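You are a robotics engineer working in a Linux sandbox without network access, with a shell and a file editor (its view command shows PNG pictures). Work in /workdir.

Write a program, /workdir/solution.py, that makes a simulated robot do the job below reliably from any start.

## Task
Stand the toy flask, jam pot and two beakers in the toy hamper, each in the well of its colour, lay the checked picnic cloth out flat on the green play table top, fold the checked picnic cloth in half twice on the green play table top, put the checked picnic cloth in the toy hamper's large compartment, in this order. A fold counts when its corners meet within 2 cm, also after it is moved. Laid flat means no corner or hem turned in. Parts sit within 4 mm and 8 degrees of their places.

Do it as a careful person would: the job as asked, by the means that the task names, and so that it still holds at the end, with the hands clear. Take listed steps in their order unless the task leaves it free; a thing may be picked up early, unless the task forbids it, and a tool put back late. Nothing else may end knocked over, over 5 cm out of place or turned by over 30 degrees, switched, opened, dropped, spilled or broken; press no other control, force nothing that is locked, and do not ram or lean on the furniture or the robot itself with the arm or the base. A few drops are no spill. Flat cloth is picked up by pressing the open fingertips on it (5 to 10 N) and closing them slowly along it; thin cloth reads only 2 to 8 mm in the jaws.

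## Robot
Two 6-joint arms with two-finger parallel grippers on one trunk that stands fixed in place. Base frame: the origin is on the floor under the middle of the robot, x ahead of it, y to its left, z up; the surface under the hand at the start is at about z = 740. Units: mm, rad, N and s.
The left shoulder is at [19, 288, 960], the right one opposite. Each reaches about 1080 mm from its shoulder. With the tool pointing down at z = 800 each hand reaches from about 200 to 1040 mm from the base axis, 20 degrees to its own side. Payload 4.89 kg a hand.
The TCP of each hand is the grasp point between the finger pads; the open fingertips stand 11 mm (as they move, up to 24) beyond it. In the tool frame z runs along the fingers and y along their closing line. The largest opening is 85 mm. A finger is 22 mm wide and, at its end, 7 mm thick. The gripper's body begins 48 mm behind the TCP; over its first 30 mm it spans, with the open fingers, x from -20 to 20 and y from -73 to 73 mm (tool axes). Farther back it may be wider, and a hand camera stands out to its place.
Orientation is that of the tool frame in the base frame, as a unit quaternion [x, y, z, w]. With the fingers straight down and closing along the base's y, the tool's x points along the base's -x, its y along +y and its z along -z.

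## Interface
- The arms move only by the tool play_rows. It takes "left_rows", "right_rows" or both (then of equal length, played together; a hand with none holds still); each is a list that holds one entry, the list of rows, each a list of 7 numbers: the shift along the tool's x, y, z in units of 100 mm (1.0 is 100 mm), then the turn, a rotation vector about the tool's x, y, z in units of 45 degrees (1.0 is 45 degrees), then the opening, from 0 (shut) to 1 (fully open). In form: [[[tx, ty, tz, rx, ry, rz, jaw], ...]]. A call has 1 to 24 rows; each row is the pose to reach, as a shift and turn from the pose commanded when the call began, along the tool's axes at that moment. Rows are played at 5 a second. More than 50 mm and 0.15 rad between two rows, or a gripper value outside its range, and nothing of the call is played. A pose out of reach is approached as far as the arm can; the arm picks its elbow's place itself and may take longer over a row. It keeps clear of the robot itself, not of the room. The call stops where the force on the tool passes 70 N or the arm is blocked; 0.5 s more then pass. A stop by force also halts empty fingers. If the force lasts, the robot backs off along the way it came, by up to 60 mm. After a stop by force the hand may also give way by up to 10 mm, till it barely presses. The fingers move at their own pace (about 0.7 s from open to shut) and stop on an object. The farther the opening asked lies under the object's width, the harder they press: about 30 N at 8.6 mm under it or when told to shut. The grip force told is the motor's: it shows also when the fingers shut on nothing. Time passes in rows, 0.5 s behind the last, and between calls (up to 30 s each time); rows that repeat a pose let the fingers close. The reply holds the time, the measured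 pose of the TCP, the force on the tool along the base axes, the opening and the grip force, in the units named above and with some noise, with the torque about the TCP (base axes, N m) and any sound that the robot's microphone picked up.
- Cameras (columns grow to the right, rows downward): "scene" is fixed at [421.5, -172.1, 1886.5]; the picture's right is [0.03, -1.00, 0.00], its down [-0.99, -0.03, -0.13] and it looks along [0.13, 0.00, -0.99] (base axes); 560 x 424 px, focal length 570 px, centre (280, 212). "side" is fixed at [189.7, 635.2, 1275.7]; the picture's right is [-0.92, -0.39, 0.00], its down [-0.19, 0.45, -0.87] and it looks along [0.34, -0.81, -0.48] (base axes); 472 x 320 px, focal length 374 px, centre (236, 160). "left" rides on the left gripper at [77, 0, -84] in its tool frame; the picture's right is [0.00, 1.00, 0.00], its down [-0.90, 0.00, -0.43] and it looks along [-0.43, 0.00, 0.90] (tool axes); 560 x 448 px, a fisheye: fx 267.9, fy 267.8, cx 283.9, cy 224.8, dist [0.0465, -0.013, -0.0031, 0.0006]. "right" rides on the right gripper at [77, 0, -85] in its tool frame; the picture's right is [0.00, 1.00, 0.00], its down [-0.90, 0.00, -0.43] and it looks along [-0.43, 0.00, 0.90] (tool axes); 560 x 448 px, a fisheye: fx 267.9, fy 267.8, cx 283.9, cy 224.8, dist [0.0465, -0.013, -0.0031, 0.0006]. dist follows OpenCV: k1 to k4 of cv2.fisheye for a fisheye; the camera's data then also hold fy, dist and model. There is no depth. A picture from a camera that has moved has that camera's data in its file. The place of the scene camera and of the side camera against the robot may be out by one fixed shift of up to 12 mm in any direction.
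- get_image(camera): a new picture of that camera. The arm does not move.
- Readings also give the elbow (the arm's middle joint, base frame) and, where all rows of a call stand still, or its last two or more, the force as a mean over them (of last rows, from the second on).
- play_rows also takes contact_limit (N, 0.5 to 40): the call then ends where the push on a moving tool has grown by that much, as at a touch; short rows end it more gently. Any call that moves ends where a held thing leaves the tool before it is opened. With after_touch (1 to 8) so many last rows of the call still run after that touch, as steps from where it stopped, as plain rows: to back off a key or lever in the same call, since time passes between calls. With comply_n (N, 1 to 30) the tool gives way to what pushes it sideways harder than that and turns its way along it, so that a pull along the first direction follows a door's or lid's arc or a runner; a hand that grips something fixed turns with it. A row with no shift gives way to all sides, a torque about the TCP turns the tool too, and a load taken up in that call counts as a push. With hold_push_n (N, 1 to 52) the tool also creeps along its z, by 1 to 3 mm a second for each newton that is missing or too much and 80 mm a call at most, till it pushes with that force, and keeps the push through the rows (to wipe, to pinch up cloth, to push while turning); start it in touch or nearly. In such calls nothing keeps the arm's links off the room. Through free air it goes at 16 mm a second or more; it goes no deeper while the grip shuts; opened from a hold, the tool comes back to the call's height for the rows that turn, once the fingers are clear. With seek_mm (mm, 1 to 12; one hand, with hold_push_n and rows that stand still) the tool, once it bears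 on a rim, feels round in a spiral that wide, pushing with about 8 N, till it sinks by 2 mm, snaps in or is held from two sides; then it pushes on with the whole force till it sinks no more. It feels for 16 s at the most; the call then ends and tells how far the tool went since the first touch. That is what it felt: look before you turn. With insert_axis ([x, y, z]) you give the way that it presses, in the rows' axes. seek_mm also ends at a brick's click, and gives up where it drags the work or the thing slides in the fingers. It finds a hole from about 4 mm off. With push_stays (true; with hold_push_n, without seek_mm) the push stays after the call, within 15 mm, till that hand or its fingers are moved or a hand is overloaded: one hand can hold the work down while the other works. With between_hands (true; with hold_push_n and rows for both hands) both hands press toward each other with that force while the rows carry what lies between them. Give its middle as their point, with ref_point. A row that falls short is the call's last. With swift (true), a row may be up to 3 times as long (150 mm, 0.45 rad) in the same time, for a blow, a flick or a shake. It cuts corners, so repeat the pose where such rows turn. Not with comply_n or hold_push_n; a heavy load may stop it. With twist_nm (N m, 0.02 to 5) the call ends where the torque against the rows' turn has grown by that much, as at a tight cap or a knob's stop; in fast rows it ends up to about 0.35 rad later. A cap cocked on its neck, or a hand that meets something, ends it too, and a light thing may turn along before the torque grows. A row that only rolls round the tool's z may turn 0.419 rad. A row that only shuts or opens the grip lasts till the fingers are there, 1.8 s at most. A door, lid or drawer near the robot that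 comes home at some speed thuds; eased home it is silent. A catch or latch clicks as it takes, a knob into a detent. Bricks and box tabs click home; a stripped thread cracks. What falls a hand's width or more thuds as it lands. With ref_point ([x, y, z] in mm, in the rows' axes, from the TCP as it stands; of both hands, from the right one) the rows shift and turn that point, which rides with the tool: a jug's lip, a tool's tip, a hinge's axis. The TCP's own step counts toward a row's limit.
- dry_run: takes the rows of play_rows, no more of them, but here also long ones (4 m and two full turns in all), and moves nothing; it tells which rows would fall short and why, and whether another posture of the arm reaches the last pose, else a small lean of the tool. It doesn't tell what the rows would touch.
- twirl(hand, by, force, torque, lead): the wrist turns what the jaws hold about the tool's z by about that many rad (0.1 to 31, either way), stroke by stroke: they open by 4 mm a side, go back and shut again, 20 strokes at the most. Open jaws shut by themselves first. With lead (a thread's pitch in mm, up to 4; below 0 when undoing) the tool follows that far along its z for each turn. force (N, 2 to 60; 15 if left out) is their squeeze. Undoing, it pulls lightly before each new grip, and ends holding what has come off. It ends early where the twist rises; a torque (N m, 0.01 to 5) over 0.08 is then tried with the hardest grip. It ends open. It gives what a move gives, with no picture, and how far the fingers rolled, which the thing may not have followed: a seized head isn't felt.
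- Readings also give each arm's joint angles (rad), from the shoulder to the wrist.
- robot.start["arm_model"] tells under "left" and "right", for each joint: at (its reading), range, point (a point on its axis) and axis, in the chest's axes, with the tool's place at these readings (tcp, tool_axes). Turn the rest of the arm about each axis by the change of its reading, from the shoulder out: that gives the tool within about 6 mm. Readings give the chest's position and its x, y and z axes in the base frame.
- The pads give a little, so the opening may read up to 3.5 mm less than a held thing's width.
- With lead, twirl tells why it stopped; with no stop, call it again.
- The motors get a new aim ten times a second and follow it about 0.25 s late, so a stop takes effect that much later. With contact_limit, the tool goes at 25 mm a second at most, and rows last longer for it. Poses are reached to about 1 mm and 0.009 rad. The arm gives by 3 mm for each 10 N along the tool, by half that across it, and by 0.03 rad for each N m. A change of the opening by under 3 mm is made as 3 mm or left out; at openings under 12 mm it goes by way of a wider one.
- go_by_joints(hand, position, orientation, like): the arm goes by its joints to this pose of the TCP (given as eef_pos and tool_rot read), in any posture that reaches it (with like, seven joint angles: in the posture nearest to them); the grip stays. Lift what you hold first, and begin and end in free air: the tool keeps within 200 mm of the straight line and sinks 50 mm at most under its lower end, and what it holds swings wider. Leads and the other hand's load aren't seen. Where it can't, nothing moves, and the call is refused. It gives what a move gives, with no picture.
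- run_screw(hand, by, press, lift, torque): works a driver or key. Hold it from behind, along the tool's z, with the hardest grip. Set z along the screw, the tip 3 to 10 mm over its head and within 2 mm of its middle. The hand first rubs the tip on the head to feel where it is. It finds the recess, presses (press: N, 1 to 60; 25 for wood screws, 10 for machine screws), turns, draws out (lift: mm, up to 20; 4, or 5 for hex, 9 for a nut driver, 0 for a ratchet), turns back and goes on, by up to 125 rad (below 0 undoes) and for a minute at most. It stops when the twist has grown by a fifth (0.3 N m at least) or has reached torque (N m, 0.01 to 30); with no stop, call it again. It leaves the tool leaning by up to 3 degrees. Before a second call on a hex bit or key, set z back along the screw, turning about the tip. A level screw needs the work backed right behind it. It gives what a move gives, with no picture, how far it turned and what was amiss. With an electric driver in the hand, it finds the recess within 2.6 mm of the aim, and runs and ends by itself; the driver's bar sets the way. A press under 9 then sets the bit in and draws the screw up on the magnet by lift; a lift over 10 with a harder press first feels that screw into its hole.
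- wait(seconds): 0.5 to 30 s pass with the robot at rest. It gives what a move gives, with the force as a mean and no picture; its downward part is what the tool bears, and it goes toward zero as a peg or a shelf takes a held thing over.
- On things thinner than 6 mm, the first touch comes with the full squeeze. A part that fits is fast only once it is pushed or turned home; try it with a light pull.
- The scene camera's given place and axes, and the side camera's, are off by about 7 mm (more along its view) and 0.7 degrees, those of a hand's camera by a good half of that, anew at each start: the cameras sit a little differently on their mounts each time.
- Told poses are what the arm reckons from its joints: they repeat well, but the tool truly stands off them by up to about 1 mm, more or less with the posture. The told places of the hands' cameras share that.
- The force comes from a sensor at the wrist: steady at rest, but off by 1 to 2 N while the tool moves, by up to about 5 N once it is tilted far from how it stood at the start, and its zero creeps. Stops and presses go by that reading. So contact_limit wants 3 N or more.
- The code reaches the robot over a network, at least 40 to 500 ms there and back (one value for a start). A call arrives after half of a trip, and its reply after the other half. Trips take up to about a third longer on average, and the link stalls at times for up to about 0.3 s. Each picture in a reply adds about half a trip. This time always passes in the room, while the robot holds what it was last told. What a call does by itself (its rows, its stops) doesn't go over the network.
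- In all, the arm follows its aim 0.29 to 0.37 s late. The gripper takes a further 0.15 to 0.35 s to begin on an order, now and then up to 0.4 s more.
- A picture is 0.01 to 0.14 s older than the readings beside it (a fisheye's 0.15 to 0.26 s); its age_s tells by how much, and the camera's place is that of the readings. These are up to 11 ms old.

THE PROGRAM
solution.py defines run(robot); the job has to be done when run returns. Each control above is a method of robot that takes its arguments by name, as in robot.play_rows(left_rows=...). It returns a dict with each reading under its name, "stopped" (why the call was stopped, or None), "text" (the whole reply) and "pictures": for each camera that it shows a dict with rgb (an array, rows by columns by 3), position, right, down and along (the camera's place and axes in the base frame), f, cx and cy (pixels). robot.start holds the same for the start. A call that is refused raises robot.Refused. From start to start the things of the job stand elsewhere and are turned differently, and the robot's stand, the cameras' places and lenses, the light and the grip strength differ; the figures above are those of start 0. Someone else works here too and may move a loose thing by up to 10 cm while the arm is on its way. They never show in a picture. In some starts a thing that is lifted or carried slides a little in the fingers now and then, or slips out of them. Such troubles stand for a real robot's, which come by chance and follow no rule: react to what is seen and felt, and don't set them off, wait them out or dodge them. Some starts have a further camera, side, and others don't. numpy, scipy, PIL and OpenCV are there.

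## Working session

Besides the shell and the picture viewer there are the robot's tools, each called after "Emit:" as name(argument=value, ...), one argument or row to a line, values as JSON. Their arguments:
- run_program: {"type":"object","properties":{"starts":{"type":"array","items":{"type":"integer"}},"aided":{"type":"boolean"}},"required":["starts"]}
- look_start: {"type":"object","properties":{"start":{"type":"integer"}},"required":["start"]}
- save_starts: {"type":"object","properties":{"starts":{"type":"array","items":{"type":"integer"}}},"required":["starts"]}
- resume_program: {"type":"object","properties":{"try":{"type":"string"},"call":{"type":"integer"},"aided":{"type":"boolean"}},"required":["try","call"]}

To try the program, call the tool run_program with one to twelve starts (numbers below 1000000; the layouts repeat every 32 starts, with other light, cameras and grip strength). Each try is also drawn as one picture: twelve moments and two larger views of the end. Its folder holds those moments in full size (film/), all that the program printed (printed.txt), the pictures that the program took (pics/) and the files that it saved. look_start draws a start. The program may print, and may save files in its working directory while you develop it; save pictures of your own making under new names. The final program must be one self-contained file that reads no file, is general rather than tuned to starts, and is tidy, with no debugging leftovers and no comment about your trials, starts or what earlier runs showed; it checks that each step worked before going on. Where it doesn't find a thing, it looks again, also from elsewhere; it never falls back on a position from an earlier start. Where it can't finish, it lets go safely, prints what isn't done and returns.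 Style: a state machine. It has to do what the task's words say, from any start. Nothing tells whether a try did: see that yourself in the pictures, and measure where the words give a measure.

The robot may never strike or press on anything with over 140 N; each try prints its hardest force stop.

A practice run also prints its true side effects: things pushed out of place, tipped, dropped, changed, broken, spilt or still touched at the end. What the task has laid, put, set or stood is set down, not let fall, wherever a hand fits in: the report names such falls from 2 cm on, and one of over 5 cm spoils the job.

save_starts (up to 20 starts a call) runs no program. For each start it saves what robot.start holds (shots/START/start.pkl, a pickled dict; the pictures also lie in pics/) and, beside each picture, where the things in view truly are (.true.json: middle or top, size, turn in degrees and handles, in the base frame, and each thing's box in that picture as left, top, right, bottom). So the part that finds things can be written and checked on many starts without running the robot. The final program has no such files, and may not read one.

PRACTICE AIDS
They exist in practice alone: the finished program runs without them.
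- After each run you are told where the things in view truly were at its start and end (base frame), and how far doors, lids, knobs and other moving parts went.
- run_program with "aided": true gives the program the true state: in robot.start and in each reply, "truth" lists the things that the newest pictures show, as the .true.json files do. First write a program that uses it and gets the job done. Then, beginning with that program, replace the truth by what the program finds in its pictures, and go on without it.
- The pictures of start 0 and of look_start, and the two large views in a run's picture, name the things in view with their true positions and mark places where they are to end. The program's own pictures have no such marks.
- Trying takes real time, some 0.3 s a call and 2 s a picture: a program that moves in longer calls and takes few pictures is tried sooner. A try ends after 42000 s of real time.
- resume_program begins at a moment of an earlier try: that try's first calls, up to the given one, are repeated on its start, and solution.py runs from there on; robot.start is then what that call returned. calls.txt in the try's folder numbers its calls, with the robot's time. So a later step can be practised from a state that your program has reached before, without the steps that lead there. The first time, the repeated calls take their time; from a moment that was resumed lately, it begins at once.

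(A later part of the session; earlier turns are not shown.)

```bash
cd /workdir && sed -n 1,420p dev/p6_job.py
```

```text
# ---------------------------------------------------------------------------------------- the job

class State(Enum):
    SURVEY = "find the table and the hamper"
    STAND_TOYS = "stand the toys in their wells"
    SEE_CLOTH = "see how the cloth lies"
    LAY_FLAT = "lay the cloth out flat"
    SMOOTH = "draw the cloth's sides taut"
    FOLD_ONCE = "fold the cloth in half"
    SLIDE = "slide the folded cloth to the table's edge"
    FOLD_TWICE = "fold the cloth in half again"
    PACK = "put the cloth in the hamper"
    CHECK = "make sure that the hamper is packed"
    DONE = "done"


class HeldToy(namedtuple("HeldToy", "toy foot axis")):
    """A toy in the right hand: its foot and its axis in the tool's axes, from the tip."""

    @classmethod
    def of(cls, sighting, pose):
        return cls(sighting.toy, (sighting.level(0) - pose.tip) @ pose.rot, sighting.axis @ pose.rot)

    def seen_from(self, pose):
        axis = pose.rot @ self.axis
        return Sighting(self.toy, pose.tip + pose.rot @ self.foot + axis * self.toy.height / 2, axis)

    def standing(self, foot, yaw, tilt=0.0):
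        """The hand's pose, or poses, that hold the toy with its foot there, upright or tilted."""
        lean = np.arctan2(-self.axis[0], -self.axis[2])
        pose = Pose(foot, yaw, (lean - np.sign(lean) * tilt) * heading(yaw), 2 * self.toy.radius - 5)
        return pose.shifted(-pose.rot @ self.foot)

    def lying(self, spot, top_bearing):
        """The hand's pose, or poses, that lay the toy on its side at the spot."""
        return self.standing(spot + self.toy.radius * UP, wrap(top_bearing + np.pi * (self.axis[0] > 0)), np.pi / 2)


class Job:
    """The state machine: each state's method looks, acts once and returns the next state."""

    MOST_VISITS = {State.SURVEY: 5, State.STAND_TOYS: 24, State.SEE_CLOTH: 150, State.LAY_FLAT: 30, State.SMOOTH: 40,
                   State.SLIDE: 30}
    MOST_TROUBLES_IN_A_ROW = 5
    TOY_CARRY_Z = TABLE_Z + 63

    def __init__(self, robot):
        self.arms = Arms(robot)
        self.first_views = [View(picture, np.zeros(6)) for name, picture in robot.start["pictures"].items() if name != "side"]
        self.room = self.cloth = self.cloth_place = None
        self.toy_taken_at = None
        self.lead = np.pi
        self.tried, self.shares, self.pulled = [], [], []
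        self.folds_begun, self.cloth_steps_done = 0, 0
        self.off_edge, self.overrun, self.lengths = GRIP_OFF_EDGE, -1.0, None
        self.visits = Counter()

    def work(self):
        state, troubles = State.SURVEY, Counter()
        while state is not State.DONE:
            self.visits[state] += 1
            if self.visits[state] > self.MOST_VISITS.get(state, 10) or troubles[state] >= self.MOST_TROUBLES_IN_A_ROW:
                break
            if state is not State.SEE_CLOTH: print("==", state.name)  #DBG
            try:
                troubles[state], state = 0, getattr(self, state.name.lower())()
            except Trouble as trouble:
                print(f"While trying to {state.value}: {trouble}")
                self.let_go()
                if state not in (State.SURVEY, State.STAND_TOYS):
                    troubles[state] += 1
                    state = State.SEE_CLOTH
        self.let_go()

    def steps_left(self):
        toys_stand = self.room and len(self.room.stood) == len(TOYS)
        cloth_steps = [State.LAY_FLAT, State.FOLD_ONCE, State.FOLD_TWICE, State.PACK]
        return [State.STAND_TOYS] * (not toys_stand) + cloth_steps[self.cloth_steps_done:]

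    # ------------------------------------------------------------------------------------ moving about

    def travel(self, goals, height=TRAVEL_Z):
        stations = self.room.way(self.arms.poses(), goals, height)
        if stations is None:
            raise Trouble("there is no free way for the hands")
        self.arms.move(*stations)

    def look_at(self, point, *viewpoint):
        self.travel({LEFT: PARKED[LEFT], RIGHT: self.room.viewpoint(point, *viewpoint)})
        return self.arms.look()

    def lift(self, hands, height, opening):
        """Opens the hands, so that neither finger sinks, and draws them back along their fingers."""
        poses = {hand: pose.but(opening=opening).shifted(max(opening - pose.opening, 0) / 2 * abs(pose.rot[2, 1]) * UP)
                 for hand, pose in self.arms.poses(hands).items()}
        with suppress(Trouble):
            self.arms.move(poses, {}, {hand: pose.shifted(-height * pose.rot[:, 2]) for hand, pose in poses.items()}, step=20)

    def let_go(self):
        """Puts down whatever the hands hold and takes them out of the way."""
        for step in (self.put_toy_back, self.put_cloth_down, self.open_hands, lambda: self.travel(PARKED)):
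            try:
                if self.room:
                    step()
            except Trouble as trouble:
                print(f"While letting go: {trouble}")

    def open_hands(self):
        shut = [hand for hand in HANDS if self.arms.asked[hand] < 40]
        if shut:
            self.lift(shut, 20, 44.0)

    # ------------------------------------------------------------------------------------ the room

    def survey(self):
        """Finds the table and the hamper, and from the wells how the right camera sits on its mount."""
        views, self.first_views = self.first_views or [self.arms.look(name) for name in ("scene", *HANDS)], None
        table = find_table(views)
        hampers = [(view, find_hamper(view, table)) for view in views] if table else []
        hampers = [(norm(view.position - at(found.origin, TABLE_Z)), found) for view, found in hampers if found]
        if not hampers:
            self.arms.move({hand: pose.shifted((-25, 25, 25)) for hand, pose in self.arms.poses().items()})
            raise Trouble("the table and the hamper are not in sight")
        self.room = room = Room(table, min(hampers, key=lambda entry: entry[0])[1])
        sights = []
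        for spot, distance, yaw in (((WELL_ROW_X, 0), 215, -0.4), ((WELL_ROW_X, 0), 215, 1.9), ((0, -60), 340, 1.57)):
            view = self.look_at(at(room.hamper.world(spot), WELL_RIM_Z), distance + 15 * (self.visits[State.SURVEY] - 1), yaw)
            room.hamper = find_hamper(view, table) or room.hamper
            sights.append((view, room.hamper))
        self.arms.mount_error, room.hamper = calibrate(sights, room.hamper)
        overview = self.look_at(at(table.world((-40, -100)), TABLE_Z), 440)
        closer = find_table([overview, *(view for view, _ in sights)])
        room.table = closer if closer and norm(closer.origin - table.origin) < 50 else table
        KEEP.update(cal=self.arms.mount_error, hamper=tuple(room.hamper))  #DBG
        return State.STAND_TOYS

    def follow_hamper(self, view):
        """Takes over the hamper's place from its wells, else from its outline; tells whether it was moved far."""
        room = self.room
        wells = {toy: find_well(view, toy, room.hamper) for toy in TOYS if toy not in room.stood}
        if all(found is None for found in wells.values()):
            wells = {toy: self.seat_of(toy, view) for toy in room.stood}
        shifts = [found[:2] - room.hamper.world(toy.well) for toy, found in wells.items() if found is not None]
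        print("hamper", np.round(shifts, 1).tolist())  #DBG
        if shifts:
            shift = np.median(shifts, axis=0)
            room.hamper = Frame(room.hamper.origin + shift * ramp(norm(shift), 0.0, 2.0), room.hamper.yaw)
            return False
        seen = find_hamper(view, room.table)
        if seen is None:
            raise Trouble("the hamper is not in sight")
        print("hamper outline", seen.origin - room.hamper.origin, np.degrees(seen.yaw - room.hamper.yaw).round(1))  #DBG
        moved = norm(seen.origin - room.hamper.origin) + 100 * abs(seen.yaw - room.hamper.yaw) > 8
        if moved:
            room.hamper = seen
        return moved

    # ------------------------------------------------------------------------------------ the toys

    def stand_toys(self):
        waiting = [toy for toy in TOYS if toy not in self.room.stood]
        if not waiting:
            return State.SEE_CLOTH
        toy = min(waiting, key=lambda toy: self.visits[toy] // 4)
        self.visits[toy] += 1
        if toy not in self.room.loose:
            self.search_toy(toy)
        elif self.room.loose[toy].upright:
            self.put_in_well(self.room.loose.pop(toy))
        else:
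            self.stand_up(self.room.loose.pop(toy))
        return State.STAND_TOYS

    def search_toy(self, wanted):
        """Looks from one place after another till the toy is seen, noting the other toys on the way."""
        room = self.room
        room.loose = {}
        for spot, yaw, aslant in (((20, -180), 1.57, 0.42), ((0, 0), 0.1, 0.1), ((40, -180), 0.0, 0.42), ((190, -40), 0.0, 0.3),
                                  ((-40, -420), 0.0, 0.3), ((180, -420), 0.0, 0.3), ((0, 0), 1.57, 0.42)):
            view = self.look_at(at(room.hamper.world(spot), WELL_RIM_Z), 330, yaw, aslant)
            if aslant < 0.2:
                self.follow_hamper(view)
                room.stood += [toy for toy in TOYS if toy not in room.stood and self.is_in_well(toy, view)]
            found = [find_toy(view, toy, room.table, room.hamper) for toy in TOYS if toy not in (*room.stood, *room.loose)]
            room.loose.update({sighting.toy: sighting for sighting in found if sighting})
            if wanted in (*room.stood, *room.loose):
                return
        raise Trouble(f"the {wanted.name} is not in sight")

    def seat_of(self, toy, view):
        """The toy's middle, if the view shows it standing in its well; else None."""
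        expected = self.room.in_well(toy)
        seen = expected.fitted(view, LEVEL_AXES)
        print("in well", toy.name, norm(seen.middle - expected.middle).round(1), round(seen.likeness(view, view.colour(toy.colour)), 2))  #DBG
        if norm(seen.middle - expected.middle) < 5 and seen.likeness(view, view.colour(toy.colour)) > 0.6:
            return seen.middle
        return None

    def is_in_well(self, toy, view):
        return self.seat_of(toy, view) is not None

    def toy_grip(self, sighting, purposes):
        """The best pose to take the toy in, and a function that gives the pose to put it down in once it is held.

        Each purpose gives a choice of such poses for a held toy; the first that can be served is taken.
        """
        room, toy = self.room, sighting.toy
        away = bearing(sighting.middle - ARM_BASE[RIGHT])
        turns = np.arange(-2.4, 2.5, 0.2) if sighting.upright else wrap(bearing(sighting.axis) - away + np.array([0, np.pi]))
        yaw, lean = (grid.ravel() for grid in np.meshgrid(away + turns, np.arange(-1.1, 1.11, 0.1)))
        grips = Pose(sighting.level(toy.grip_at), yaw, lean[:, None] * heading(yaw), 2 * toy.radius + 18)
        grips = grips.shifted((10 if sighting.upright else 6) * grips.rot[..., 2])
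        slack = np.minimum(room.slack(RIGHT, grips), room.slack(RIGHT, grips.shifted(70 * UP)))
        ideal = np.zeros(2) if sighting.upright else -np.pi / 4 * sighting.axis[:2]
        costs = 2 * norm(grips.lean - ideal) + 0.1 * np.abs(yaw - np.pi / 2) - ramp(slack, 0, 15)
        for places, index in product(purposes, sorted(np.flatnonzero(slack > 0), key=costs.__getitem__)[:80]):
            ends = places(HeldToy.of(sighting, grips[index]))
            free = np.minimum(room.slack(RIGHT, ends.shifted(4 * UP)), room.slack(RIGHT, ends.shifted(60 * UP))) > 0
            if free.any():
                return grips[index], lambda held: places(held)[tuple(np.argwhere(free)[0])]
        raise Trouble(f"the {toy.name} can't be reached")

    def take_toy(self, sighting, *purposes):
        """Takes the toy, looking again from above it and once more before the jaws shut."""
        arms, toy = self.arms, sighting.toy
        for _ in range(3):
            grip, place = self.toy_grip(sighting, purposes)
            self.travel({RIGHT: grip.shifted(UP * (toy.height - toy.grip_at + 35))})
            seen, sighting = sighting, find_toy(arms.look(), toy, self.room.table, self.room.hamper)
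            if sighting is None or sighting.upright != seen.upright:
                raise Trouble(f"the {toy.name} is not where it was")
            if norm(sighting.level(0) - seen.level(0)) < 5:
                break
        grip = grip.shifted(sighting.middle - seen.middle)
        touched = arms.move({RIGHT: grip.but(tip=at(grip.tip, arms.pose(RIGHT).tip[2] - 10))}, {RIGHT: grip}, contact_limit=6)
        view = arms.look()
        seen = sighting.fitted(view, LEVEL_AXES)
        print("take", toy.name, "lean %.1f" % norm(grip.lean), seen.middle - sighting.middle, round(seen.likeness(view, view.colour(toy.colour)), 2))  #DBG
        if touched or norm(seen.middle - sighting.middle) > 4 or seen.likeness(view, view.colour(toy.colour)) < 0.5:
            raise Trouble(f"the {toy.name} is not between the jaws")
        self.toy_taken_at = grip.but(opening=2 * toy.radius - 5)
        arms.move({RIGHT: self.toy_taken_at}, hold=2)
        if abs(arms.width(RIGHT) - 2 * toy.radius) > 3.8:
            raise Trouble(f"the jaws did not shut on the {toy.name}")
        return HeldToy.of(seen.fitted(arms.look(), LEVEL_AXES), arms.pose(RIGHT)), place

    def after_sliding(self, held, view):
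        """The held toy as it now sits in the jaws."""
        pose = self.arms.pose(RIGHT)
        seen = held.seen_from(pose).fitted(view, np.eye(3), pose.rot[:, 1])
        if seen.likeness(view, view.colour(held.toy.colour)) < 0.4:
            raise Trouble(f"the {held.toy.name} has shifted in the jaws")
        now = HeldToy.of(seen, pose)
        print("slid", now.foot - held.foot, (now.axis - held.axis)[0] * 57 // 1)  #DBG
        return now if norm((now.foot - held.foot) / (2.0, 2.0, 3.0)) > 1 else held

    def put_in_well(self, sighting):
        arms, room, toy = self.arms, self.room, sighting.toy
        turns = np.array([1.57, 1.3, 1.85, -1.57])
        held, place = self.take_toy(sighting, lambda held: held.standing(room.in_well(toy).level(0), room.hamper.yaw + turns))
        above = (self.TOY_CARRY_Z - HAMPER_FLOOR_Z) * UP
        for reach in (1.3, 2.6, 2.0):
            for _ in range(3):
                beside = place(held).shifted(above + at(48 * heading(room.hamper.yaw), 0))
                self.travel({RIGHT: room.reaching(RIGHT, beside)}, beside.tip[2])
                view = arms.look()
                if not self.follow_hamper(view):
                    break
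            held = self.after_sliding(held, view)
            if self.feel_for_well(place(held), above, reach):
                break
        else:
            raise Trouble(f"the {toy.name} does not go into its well")
        self.release_toy()
        if self.is_in_well(toy, arms.look()):
            room.stood.append(toy)

    def feel_for_well(self, seated, above, reach):
        """Lowers the toy gently, on the spot and then that far round it, till it sinks past the well's rim."""
        arms, rim = self.arms, (WELL_RIM_Z + 5 - HAMPER_FLOOR_Z) * UP
        arms.move({RIGHT: seated.shifted(above)}, {RIGHT: seated.shifted(rim + 4 * UP)}, step=25)
        for offset in (np.zeros(2), *reach * heading(np.arange(5) * 0.8 * np.pi + reach)):
            aim = seated.shifted(at(offset, 0))
            arms.move({RIGHT: aim.shifted(rim)}, {}, {RIGHT: aim.shifted(-6 * UP)}, step=5, contact_limit=4)
            print("set", arms.pose(RIGHT).tip - seated.tip)  #DBG
            if arms.pose(RIGHT).tip[2] < seated.tip[2] + 7:
                return True
            arms.move({RIGHT: aim.shifted(rim)})
        return False

    def stand_up(self, sighting):
        """Stands a fallen toy on a bare part of the table; where that is out of reach, first lays it more handily."""
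        room = self.room
        view = self.look_at(sighting.middle, 260)
        sighting = find_toy(view, sighting.toy, room.table, room.hamper)
        if sighting is None or sighting.upright:
            return
        grid = Map(room.table, TABLE_HALF - 20, 5.0)
        bare = np.pad(view.sample([view.green], grid.points)[0] > 0.5, 1).astype(np.uint8)
        spots = grid.points[::5, ::5][cv2.distanceTransform(bare, cv2.DIST_L2, 3)[1:-1:5, 1:-1:5] * grid.pitch > 55]
        spots = spots[np.argsort(norm(spots - sighting.middle) + norm(spots[:, :2] - HANDY_PLACE))[:12], None]
        yaws = np.array([0.0, 0.6, -0.6, 1.2, -1.2, 1.8, -1.8, 2.4, -2.4])
        homeward = bearing(ARM_BASE[RIGHT] - sighting.middle) + yaws[:5]
        held, place = self.take_toy(sighting, lambda held: held.standing(spots, yaws), lambda held: held.lying(spots, homeward))
        self.travel({RIGHT: place(held).shifted(25 * UP)})
        self.toy_taken_at = place(self.after_sliding(held, self.arms.look()))
        self.put_toy_back()

    def put_toy_back(self):
        place, self.toy_taken_at = self.toy_taken_at, None
        if place and self.arms.width(RIGHT) > place.opening + 1:
            if norm((self.arms.pose(RIGHT).tip - place.tip)[:2]) > 15:
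                self.travel({RIGHT: place.shifted(20 * UP)}, TRAVEL_Z + 15)
            self.arms.move({RIGHT: place.shifted(6 * UP)}, {RIGHT: place.shifted(-8 * UP)}, step=5, contact_limit=4)
            self.release_toy()

    def release_toy(self):
        self.toy_taken_at = None
        pose = self.arms.pose(RIGHT).but(opening=self.arms.width(RIGHT) + 9)
        self.arms.move({RIGHT: pose}, {}, {RIGHT: pose.shifted(60 * UP)}, step=25)

    # ------------------------------------------------------------------------------------ handling the cloth

    def see_cloth(self):
        """Looks at the cloth and chooses the step that its shape calls for."""
        room = self.room
        self.cloth = cloth = self.find_cloth(360 if self.folds_begun else 440)
        if self.folds_begun == 2 and room.hamper.beyond(HAMPER_HALF, cloth.centre) < 0:
            return State.CHECK
        for folds in range(self.folds_begun, 0, -1):
            if self.is_folded(cloth, folds):
                self.cloth_steps_done = 1 + folds
                room.table = find_near_edge(cloth.view, room.table)
                ready = self.strip().overhang.min() > OVERHANG - 5 and self.is_lined_up()
                return (State.FOLD_TWICE, State.PACK)[folds - 1] if ready else State.SLIDE
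        self.folds_begun, self.cloth_steps_done = 0, int(self.is_flat(cloth))
        if self.cloth_steps_done:
            return State.FOLD_ONCE
        return State.SMOOTH if self.slack_sides(cloth) else State.LAY_FLAT

    def find_cloth(self, distance):
        """The cloth as it lies now, seen whole from above."""
        room = self.room
        for spot in room.table.world([(-40, -150), (0, 130), (100, -250), (-150, -250), (150, 200)]):
            for _ in range(3):
                view = self.look_at(at(spot if self.cloth_place is None else self.cloth_place, TABLE_Z), distance)
                cloth = Cloth(view, room.table, room.hamper)
                self.cloth_place = cloth.centre if cloth.seen else None
                print("SEE", TS(), *(("share %.2f" % cloth.share, cloth.whole, cloth.sides.round(), "unev %.1f" % cloth.unevenness) if cloth.seen else ()))  #DBG
                if not cloth.seen or cloth.whole:
                    break
                distance += 40
            if cloth.seen:
                return cloth
        raise Trouble("the cloth is not in sight")

    def holding(self):
        return [hand for hand in HANDS if self.arms.asked[hand] == 0 and self.arms.width(hand) > 0.4]

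    def reach_cloth(self, poses):
        """Takes the hands to the cloth and, if it lies spread or folded, makes sure that it is still there."""
        self.travel(poses)
        if self.cloth.unevenness < 14 and self.cloth.has_moved(self.arms.look()):
            raise Trouble("the cloth has been moved")

    def pinch(self, poses, push, upright=False):
        """Presses the open fingertips on the cloth and shuts them slowly, so that a ridge rises between them.

        For a ridge that stays upright, the jaws clamp it only once the fingertips are just off the table.
        """
        arms = self.arms
        for wider in (0, 8, 16):
            opening = wider + float(max(pose.opening for pose in poses.values()))
            if wider:
                arms.move(*({hand: pose.but(opening=opening).shifted(rise * UP) for hand, pose in poses.items()}
                            for rise in (10, 10, 0)))
            openings = [opening] * 5 + list(np.linspace(opening, 12, int(opening) // 6)[1:]) + [0.0] * 2 * (not upright)
            now = arms.poses(poses)
            with suppress(Trouble):
                arms.move(*({hand: now[hand].but(opening=jaw) for hand in now} for jaw in openings), hold_push_n=push + wider / 4)
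            W = [arms.width(hand) for hand in poses]  #DBG
            eased = {hand: pose.shifted((2 + ARM_GIVE * push) * UP) for hand, pose in arms.poses(poses).items()}
            with suppress(Trouble):
                arms.move(eased, {hand: pose.but(opening=0.0) for hand, pose in eased.items()}, step=3, hold=1)
            print("pinched", W, [(hand[0], arms.width(hand), round(arms.pose(hand).tip[2] - 740, 1), round(float(norm(poses[hand].lean)), 1)) for hand in poses])  #DBG
            poses = {hand: pose for hand, pose in poses.items() if hand not in self.holding()}
            if not poses:
                return
        raise Trouble("the pinch missed the cloth")

    def carry(self, stations, step, **options):
        self.arms.move(*stations, step=step, hold=1, **options)
        if len(self.holding()) < len(stations[0]):
            raise Trouble("the cloth has slipped out of the jaws")

    def open_out(self, outward, stroke):
        """Opens the jaws while they press on the cloth, which spreads the ridge; the hands give way outward."""
        poses, openings = self.arms.poses(outward), np.array([13, 13, 13, 13, 13, 20, 27, 34, 41, 48, 48])
        stations = [{hand: pose.but(opening=jaw).shifted(at(stroke * jaw / openings[-1] * heading(outward[hand]), 0))
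                     for hand, pose in poses.items()} for jaw in openings]
        self.arms.move(stations[0], hold=1)
        self.arms.move(*stations[1:], hold_push_n=5)
        print("opened", [(round(self.arms.pose(h).tip[2] - 740, 1), self.arms.readings[h + "_contact_force"][2]) for h in outward])  #DBG
        self.lift(outward, 40, openings[-1])

    def lay(self, plan):
        self.lead = plan.goal.yaw
        self.arms.move(*plan.lay[:-1], step=30)
        self.arms.move(plan.lay[-1], step=8)
        SNAP(self, "laid")  #DBG
        outward = {hand: grip.outward + plan.swing for hand, grip in plan.grips.items()}
        self.tried = [np.array([plan.lay[-1][hand].tip[:2] + 60 * heading(way) for hand, way in outward.items()])]
        self.cloth_place = plan.goal.world((-CLOTH_SIDE / 2, 0))
        self.pulled = []
        self.open_out(outward, CORNER_HOLD.stroke)

    def lay_by_one_hand(self, hand):
        pose = self.arms.pose(hand)
```

```bash
cd /workdir && sed -n 421,800p dev/p6_job.py
```

```text
        outward = min(pose.yaw + np.array([-0.5, 0.5]) * np.pi, key=lambda angle: abs(wrap(angle - self.lead)))
        start = Frame(pose.tip[:2] + 30 * heading(self.lead), self.lead)
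        plan = self.room.plan_on_table([{hand: Grip(pose, outward, 0.0)}], start, CORNER_HOLD)
        if plan is None:
            raise Trouble("there is no room to lay the cloth")
        self.carry(plan.carry, 38)
        self.lay(plan)

    def put_cloth_down(self):
        """Takes lifted cloth over the table; there one hand lets go of it, and the one with the fuller grip lays it."""
        arms, room, poses = self.arms, self.room, self.arms.poses()
        if any(poses[hand].tip[2] > TABLE_Z + 40 for hand in self.holding()):
            keeper = max(self.holding(), key=arms.width)
            other = LEFT if keeper == RIGHT else RIGHT
            inward = max(90 - TABLE_HALF[0] - room.table.local(poses[keeper].tip)[0], 0) * heading(room.table.yaw)
            over = {hand: room.reaching(hand, pose.shifted(at(inward, 20))) for hand, pose in poses.items()}
            with suppress(Trouble):
                if room.is_clear(poses, [over]):
                    arms.move(over)
            self.lift([other], 20, 44.0)
            self.travel({other: PARKED[other]})
            self.lay_by_one_hand(keeper)

    # ------------------------------------------------------------------------------------ laying it flat

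    def lay_flat(self):
        cloth = self.cloth
        self.shares.append(cloth.share)
        stuck = len(self.shares) > 3 and max(self.shares[-3:]) < min(self.shares[-4] + 0.05, 0.85)
        best = (-np.inf,)
        choices = [(promise - 0.6 * self.staleness(corners), corners) for promise, corners in self.choices(cloth, stuck)]
        for promise, corners in sorted(choices, key=lambda choice: -choice[0]):
            if promise > best[0]:
                for plan in self.spreading_plans(cloth, corners):
                    best = max(best, (promise - 0.25 * plan.cost, plan, corners), key=lambda entry: entry[0])
        if len(best) == 1:
            raise Trouble("no corner of the cloth can be reached")
        _, plan, corners = best
        print("CHOSE", [(TID(k.point), int(np.degrees(k.angle)), round(k.sureness, 1)) for k in corners], "d %d" % norm(corners[0].point - corners[-1].point), "merit %.1f cost %.1f swing %.1f lead %d" % (best[0], plan.cost, plan.swing, np.degrees(plan.goal.yaw)), "out", [int(np.degrees(wrap(g.outward + plan.swing - plan.goal.yaw))) for g in plan.grips.values()], "of", [(TID(k.point), round(k.sureness, 1)) for k in cloth.corners if k.sureness > .2 or TID(k.point) != "-"])  #DBG
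        self.tried.append(np.array([corner.point for corner in corners]))
        self.lead = plan.goal.yaw - plan.swing
        self.reach_cloth(plan.poses)
        self.pinch(plan.poses, 6)
        self.carry(plan.carry[:1], 38)
        if cloth.share < 0.75:
            self.shake(plan.grips)
        self.carry(plan.carry[1:], 38)
        self.lead = plan.goal.yaw
        if len(corners) == 1:
            self.shares = []
        elif not self.is_taut_hem(corners):
            plan = self.stretch(plan, corners)
        self.lay(plan)
        return State.SEE_CLOTH

    @staticmethod
    def is_taut_hem(corners):
        return norm(corners[0].point - corners[1].point) > 0.97 * CLOTH_SIDE and corners[1].sureness > 0.5

    @staticmethod
    def is_flat(cloth):
        """The outline is the whole square, and no stripe is missing along any side."""
        return (cloth.unevenness < 9 and np.all(np.abs(cloth.sides - CLOTH_SIDE) < 11)
                and all(cloth.stripes_along(side)[1][-1] > CLOTH_SIDE - 1 for side in range(4)))

    def choices(self, cloth, stuck):
        """Corners to take, singly or in pairs with the truer one first, each choice with how much it promises.

        Hung by one corner, a heap comes down as a kite with its side corners tucked under. Hung by its apex and a
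        shoulder, the kite comes down with a whole hem showing, and hung by the ends of that hem it comes down flat.
        """
        for corner in cloth.corners:
            yield 0.15 + 0.6 * corner.sureness + norm(corner.point - cloth.centre) / 600, (corner,)
        if stuck:
            return
        length, shoulders = cloth.shoulders()
        for apex, shoulder, width in shoulders:
            yield ramp(length / CLOTH_SIDE, 1.0, 1.17) * (1.3 + width / 200), (apex, shoulder)
        for pair in permutations(cloth.corners, 2):
            other, surer = sorted(pair, key=lambda corner: corner.sureness)
            span = norm(surer.point - other.point) / CLOTH_SIDE
            if 0.55 < span < 1.1:
                trust = 1.0 + surer.sureness + 0.8 * other.sureness + 0.5 * ramp(span, 0.93, 0.99)
                yield cloth.hem_between(*pair) * ramp(span, 0.35, 0.9) * trust, (surer, other)

    def staleness(self, corners):
        """How often the same choice has just been made."""
        return sum(len(points) == len(corners) and all(norm(points - corner.point).min() < 45 for corner in corners)
                   for points in self.tried)

    def spreading_plans(self, cloth, corners):
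        room, origin = self.room, np.mean([corner.point for corner in corners], axis=0)
        if len(corners) == 1:
            start, hold = Frame(origin, bearing(-corners[0].sides.sum(axis=0))), CORNER_HOLD
        else:
            line = corners[0].point - corners[1].point
            start = Frame(origin, bearing(left_of(line) * (1 if left_of(line) @ (origin - cloth.centre) > 0 else -1)))
            span = max(norm(line), CLOTH_SIDE)
            hold = hem_hold(span, span - norm(line), start.local(corners[0].point)[1], self.is_taut_hem(corners))
        for order in permutations(corners):
            sites = {hand: corner_sites(cloth, corner, room.hamper, start.yaw) for hand, corner in zip((RIGHT, LEFT), order)}
            plan = room.plan_on_table(room.grips(sites, CORNER_PINCH), start, hold)
            if plan:
                yield plan

    def shake(self, hands):
        """Shakes the hanging cloth, well above the toys, so that its bunches fall open."""
        poses = self.arms.poses(hands)
        for rise, way in product((90, 40), (-1, 1)):
            low, high = ({hand: self.room.reaching(hand, pose.shifted(shift)) for hand, pose in poses.items()}
                         for shift in (rise * UP, at(way * 70 * heading(self.lead), rise + 80)))
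            if self.room.is_clear(self.arms.poses(), [low, high]):
                SNAP(self, "unshaken")  #DBG
                self.carry([low], 38)
                self.carry([high, high, low, low] * 3 + [high, low] * 3 + [low] * 2, 130, swift=True)
                self.carry([poses], 20)
                SNAP(self, "shaken")  #DBG
                return

    def stretch(self, plan, corners):
        """Draws the hands apart till the held edge is taut, which tells its length, and plans anew how to lay it."""
        arms, room, poses = self.arms, self.room, self.arms.poses()
        line = poses[LEFT].tip - poses[RIGHT].tip
        for span, left_part in product(CLOTH_SIDE * np.array([1.16, 1.05, 0.95, 0.85]), (0.5, 0.2, 0.8)):
            wider = unit(line) * max(span - norm(line), 0)
            apart = {hand: room.reaching(hand, poses[hand].shifted(wider * part))
                     for hand, part in zip(HANDS, (left_part, left_part - 1))}
            if room.is_clear(poses, [apart]):
                break
        else:
            raise Trouble("there is no room to stretch the cloth")
        arms.move({hand: pose.shifted(-SIDE[hand] * 8 * unit(line)) for hand, pose in poses.items()})
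        taut = arms.move(apart, step=4, contact_limit=3.5)
        poses = arms.poses()
        line, middle = poses[LEFT].tip - poses[RIGHT].tip, (poses[LEFT].tip + poses[RIGHT].tip) / 2
        print("stretched", taut, int(norm(line)), int(span), [arms.width(hand) for hand in HANDS]); SNAP(self, "taut")  #DBG
        if len(self.holding()) < 2 or not taut and norm(line) > 1.1 * CLOTH_SIDE:
            raise Trouble("the hands do not hold one edge of the cloth")
        arms.move({hand: pose.shifted(-SIDE[hand] * 4 * unit(line)) for hand, pose in poses.items()})
        grips = {hand: Grip(arms.pose(hand), grip.outward + plan.swing, 0.0) for hand, grip in plan.grips.items()}
        start = Frame(middle[:2] + 27 * heading(plan.goal.yaw), plan.goal.yaw)
        surer_side = left_of(heading(plan.goal.yaw - plan.swing)) @ (corners[0].point - corners[1].point)
        combed = corners[1].sureness > 0.5 or self.cloth.share > 0.75
        hold = hem_hold(norm(line) + 20, 0.0, surer_side, combed)._replace(lead=plan.goal.yaw)
        plan = room.plan_on_table([grips], start, hold)
        if plan is None:
            raise Trouble("there is no room to lay the cloth")
        self.carry(plan.carry, 30)
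        return plan

    def slack_sides(self, cloth):
        """The sides of a spread cloth that ridges still shorten and that haven't been pulled yet, shortest first."""
        if cloth.share < 0.78 or cloth.unevenness > 32:
            return []
        ends = np.stack([cloth.tips, np.roll(cloth.tips, -1, axis=0)], axis=1)
        lengths = np.maximum(norm(ends[:, 1] - ends[:, 0]), cloth.sides - 4)
        return [ends[side] for side in np.argsort(lengths) if lengths[side] < CLOTH_SIDE - 9
                and all(norm(ends[side].mean(axis=0) - middle) > 80 for middle in self.pulled)]

    def pulls(self, ends):
        """Poses of the fingertips on the ends of that side, or else of a line farther in, and poses farther apart."""
        room, cloth = self.room, self.cloth
        middle, along = ends.mean(axis=0), unit(ends[1] - ends[0])
        for inset in (16, 40, 70, 100):
            line = middle + inset * unit(cloth.centre - middle) + np.arange(-170, 171)[:, None] * along
            line = line[[cloth.depth(point) > 0 for point in line]]
            stroke = at(max(CLOTH_SIDE + 8 - len(line), 8) / 2 * along, 0)
            sites = [[Site(at(spot, TABLE_Z + 8), bearing(along) + skew, 0.2 * abs(skew)) for skew in (0, -0.8, 0.8, 1.57)]
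                     for spot in line[[9, -10]]]
            ways = [grips for order in permutations(sites) for grips in room.grips(dict(zip(HANDS, order)), 0.0)]
            for grips in sorted(ways, key=lambda grips: sum(grip.cost for grip in grips.values())):
                poses = {hand: grip.pose for hand, grip in grips.items()}
                apart = {hand: room.reaching(hand, pose.shifted(stroke * np.sign((pose.tip[:2] - middle) @ along)))
                         for hand, pose in poses.items()}
                if room.is_clear(poses, [apart]) and room.way(self.arms.poses(), poses, TRAVEL_Z):
                    if inset > 16: print("inset", inset)  #DBG
                    yield poses, apart

    def smooth(self):
        """Presses a fingertip on each end of a short side and draws the two apart."""
        arms, ends = self.arms, self.slack_sides(self.cloth)[0]
        self.pulled.append(ends.mean(axis=0))
        poses, apart = next(self.pulls(ends), (None, None))
        if poses is None:
            return State.SMOOTH if self.slack_sides(self.cloth) else State.LAY_FLAT
        self.reach_cloth(poses)
        arms.move(*[poses] * 6, apart, step=3, hold=1, hold_push_n=5)
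        print("pulled", [TID(p) for p in ends], int(norm(ends[1] - ends[0])), [(round(arms.pose(h).tip[2] - 740, 1), round(float(norm(poses[h].lean)), 1)) for h in HANDS])  #DBG
        self.lift(HANDS, 40, 0.0)
        return State.SEE_CLOTH

    # ------------------------------------------------------------------------------------ folding and packing

    def fold_once(self):
        """Lifts the cloth by a ridge along one of its middle lines, so that its halves hang together, and lays it."""
        plans = []
        for left, right in zip(self.cloth.middles, np.roll(self.cloth.middles, 2, axis=0)):
            start, inward = Frame((left + right) / 2, bearing(left_of(right - left))), 15 * unit(right - left)
            sites = [[Site(at(spot, TABLE_Z + 8), start.yaw, 0.0)] for spot in (left + inward, right - inward)]
            ways = [way for order in permutations(sites) for way in self.room.grips(dict(zip(HANDS, order)), FOLD_PINCH)]
            plans.append(self.room.plan_on_table(ways, start, FOLD_HOLD))
        plan = min(filter(None, plans), key=lambda plan: plan.cost, default=None)
        if plan is None:
            return State.LAY_FLAT
        print("plan cost %.1f swing %.1f lead %d" % (plan.cost, plan.swing, np.degrees(plan.goal.yaw)), plan.goal.origin, "end leans", [round(float(norm(p.lean)), 1) for p in plan.lay[-1].values()])  #DBG
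        self.reach_cloth(plan.poses)
        self.pinch(plan.poses, 8, upright=True)
        self.carry(plan.carry[:1], 22)
        self.carry(plan.carry[1:], 22)
        self.folds_begun, self.lead, self.cloth_place = 1, plan.goal.yaw, plan.goal.world((-CLOTH_SIDE / 4, 0))
        self.arms.move(*plan.lay, step=21)
        self.lift(HANDS, 35, 30.0)
        return State.SEE_CLOTH

    def is_folded(self, cloth, folds):
        """Layers that lie askew on each other make the outline larger than its share of the cloth's sides."""
        parts = np.roll([1.0, 0.5, 1.0, 0.5], cloth.sides.argmax()) if folds == 1 else 0.5
        excess = cloth.sides / parts - CLOTH_SIDE
        overhangs = self.room.table.beyond(TABLE_HALF, cloth.box).max() > 0
        return cloth.unevenness < (24 if overhangs else 14) and excess.max() < 24 and excess.min() > (-90 if overhangs else -28)

    def cloth_frame(self):
        """The frame in the middle of the folded cloth, with x away from an end that has corners, and its half size."""
        box = self.cloth.box
        halves = side_middles(box) - box.mean(axis=0)
        if self.cloth_steps_done == 2:
            ahead = np.argmax(norm(halves) + 0.1 * halves @ heading(self.room.table.yaw))
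        else:
            ahead = np.argmin(halves @ heading(self.lead))
        return Frame(box.mean(axis=0), bearing(halves[ahead])), norm(halves[[ahead, ahead - 1]])

    def next_route(self, strip):
        """The cost and the stations of the next step for cloth that lies so, and how far it is drawn in on the way."""
        room = self.room
        if self.cloth_steps_done == 3:
            place = Frame(room.table.local(room.compartment.origin), room.hamper.yaw - room.table.yaw)
            return *room.stations(strip.packing(place)), 0
        for drawn in (0, 50, 95):
            cost, route = room.stations(strip.folding(drawn))
            if cost < 1.5:
                break
        return cost + drawn / 250, route, drawn

    def strip(self):
        """The folded cloth in the table's frame. An overhanging end doesn't show well, so it goes by the earlier lengths."""
        seen = Strip.of(self.room.table.local(self.cloth.box), self.off_edge)
        if self.lengths is None or seen.overhang.max() < -3:
            return seen
        return seen._replace(near=seen.far + unit(seen.near - seen.far) * self.lengths[:, None])

    def is_lined_up(self):
        """The cloth lies square to the near edge with its end close by, at a place that suits the next step."""
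        strip = self.strip()
        short = (OVERHANG - strip.overhang.mean(), 0)
        print("edge", self.room.table.world((-250, 0)), "overhang", strip.overhang, self.lengths)  #DBG
        return (abs(self.cloth_frame()[0].yaw - self.room.table.yaw) < 0.12 and short[0] < 50
                and strip.overhang.max() < (-3 if self.lengths is None else OVERHANG + 4.5)
                and self.next_route(strip._replace(near=strip.near - short, far=strip.far - short))[0] < 2)

    def slide(self):
        """Lines the folded cloth up with the near edge; once it is, pushes its end out as far as it bears itself."""
        room, strip = self.room, self.strip()
        start, half = self.cloth_frame()
        if self.is_lined_up():
            self.lengths = norm(strip.far - strip.near)
            start = start._replace(yaw=room.table.yaw + bearing(left_of(strip.near[1] - strip.near[0])))
            places = [room.table.local(start.origin) - (OVERHANG - self.overrun - strip.overhang.mean(), 0)]
        else:
            if self.lengths is not None:
                self.overrun = float(np.clip(strip.overhang.mean() - OVERHANG, 0, 3))
            self.lengths = None
            corners = (half + (0, 4)) * list(product((-1, 1), repeat=2)) + (half[0] - OVERHANG - TABLE_HALF[0], 0)
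            costs = {y: self.next_route(Strip.of(corners + (0, y), self.off_edge))[0] for y in (0, -20, 15, 30, -40, -70, -110)}
            places = [(half[0] + 12 - TABLE_HALF[0], y) for y in sorted(costs, key=lambda y: costs[y] + abs(y) / 300)
                      if costs[y] < 2]
        stations, place = self.sliding_plan(start, half[0] - 50 if self.cloth_steps_done == 2 else 0, places)
        print("slide", np.array(place), start.origin - room.table.world(place), round(float(start.yaw), 2), [" ".join("%d" % round(10 * norm(s[h].lean)) for s in stations) for h in stations[0]])  #DBG
        self.reach_cloth({hand: pose.shifted(2 * UP) for hand, pose in stations[0].items()})
        self.arms.move(*[stations[0]] * 5, *stations, step=14 if self.lengths is None else 7, hold=1, hold_push_n=7)
        self.lead, self.cloth_place = room.table.yaw + np.pi, room.table.world((half[0] - TABLE_HALF[0], place[1]))
        self.lift(stations[0], 30, 65.0)
        return State.SEE_CLOTH

    def sliding_plan(self, start, spread, places):
        """The stations of the best slide to one of the places, and that place; with no spread one hand does it."""
        room, plans = self.room, []
        for place, beside in product(places, (0, 35) if spread else (0,)):
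            spots, goal = list({(-spread, beside), (spread, beside)}), Frame(room.table.world(place), room.table.yaw)
            for yaw in (start.yaw, start.yaw - 2 * np.pi * np.sign(start.yaw) / len(spots)):
                plans += [(*way, place) for way in room.slides(spots, start._replace(yaw=yaw), goal)]
            if any(cost < 1.5 for cost, *_ in plans):
                break
        if not plans:
            raise Trouble("the cloth is out of the hands' reach")
        return min(plans, key=lambda plan: plan[0])[1:]

    def scoop(self, route):
        """Takes the overhanging end by its side edges; where that fails, the hands go back the way they came."""
        arms, (above, beside, under) = self.arms, route.enter
        self.reach_cloth(above)
        if arms.move(beside, under, step=5, contact_limit=5):
            print("touched", [(arms.pose(h).tip - under[h].tip, arms.readings[h + "_contact_force"]) for h in HANDS])  #DBG
            self.off_edge = min(self.off_edge + 2.5, GRIP_OFF_EDGE + 5)
            arms.move({hand: pose.but(tip=at(pose.tip, arms.pose(hand).tip[2] + 1)) for hand, pose in beside.items()}, above, step=8)
            raise Trouble("a finger has touched the table's edge")
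        PICS(self, "under")  #DBG
        self.lengths = None
        arms.move(*route.shut, hold=2)
        PICS(self, "shut")  #DBG
        if min(map(arms.width, HANDS)) < 1.4:
            with suppress(Trouble):
                arms.move(*route.shut[::-1], under)
            arms.move(under, beside, above, step=8)
            raise Trouble("the jaws have missed a layer of the cloth")

    def set_down(self, land, leave):
        self.carry(land, 15)
        PICS(self, "down")  #DBG
        with suppress(Trouble):
            self.arms.move(leave[0], hold=2)
        self.arms.move(leave[1], {}, {}, *leave[2:], step=8)

    def fold_twice(self):
        """Turns the near end over onto the far one, looking halfway where the far corners have slid to."""
        table, strip = self.room.table, self.strip()
        _, route, drawn = self.next_route(strip)
        self.scoop(route)
        self.carry(route.lift, 15)
        expected = -drawn * heading(table.yaw)
        shifts = at(self.cloth.slid(self.arms.look(), table.world(strip.far), expected) - expected, 0)
        print("up", drawn, TS())  #DBG
        self.folds_begun, self.lead = 2, table.yaw
        self.cloth_place = table.world(strip.far.mean(axis=0) - (drawn + CLOTH_SIDE / 4, 0))
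        self.set_down(*([{hand: station[hand].shifted(shift) for hand, shift in zip(HANDS, shifts)} for station in part]
                        for part in (route.land, route.leave)))
        return State.SEE_CLOTH

    def pack(self):
        """Lifts the cloth by the end where its corners meet, which keeps them together, and lays it in the hamper."""
        self.see_hamper()
        cost, route, _ = self.next_route(self.strip())
        if np.isinf(cost):
            raise Trouble("there is no free way into the hamper")
        self.scoop(route)
        self.carry(route.lift[:-1], 20)
        self.carry(route.lift[-1:] * 2, 22)
        self.cloth_place = self.room.compartment.origin
        self.set_down(route.land, route.leave)
        return State.CHECK

    def see_hamper(self):
        for _ in range(3):
            view = self.look_at(at(self.room.hamper.origin, HAMPER_FLOOR_Z), 300)
            if not self.follow_hamper(view):
                break
        return view

    def check(self):
        room, view = self.room, self.see_hamper()
        room.stood = [toy for toy in TOYS if room.in_well(toy).likeness(view, view.colour(toy.colour)) > 0.35]
        cloth = Cloth(view, room.table, room.hamper, HAMPER_FLOOR_Z + 6)
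        print("END", TS(), [round(room.in_well(toy).likeness(view, view.colour(toy.colour)), 2) for toy in TOYS], *(("share %.2f" % cloth.share, cloth.sides.round(), "unev %.1f" % cloth.unevenness, room.compartment.local(cloth.centre)) if cloth.seen else ()))  #DBG
        if len(room.stood) < len(TOYS):
            return State.STAND_TOYS
        if cloth.seen and self.is_folded(cloth, 2) and room.compartment.beyond(COMPARTMENT_HALF, cloth.outline).max() < 8:
            self.cloth_steps_done = 4
            return State.DONE
        self.folds_begun = 0
        return State.SEE_CLOTH


def run(robot):
    job = Job(robot)
    job.work()
    if job.steps_left():
        print("Not done: " + "; ".join(step.value for step in job.steps_left()) + ".")
```

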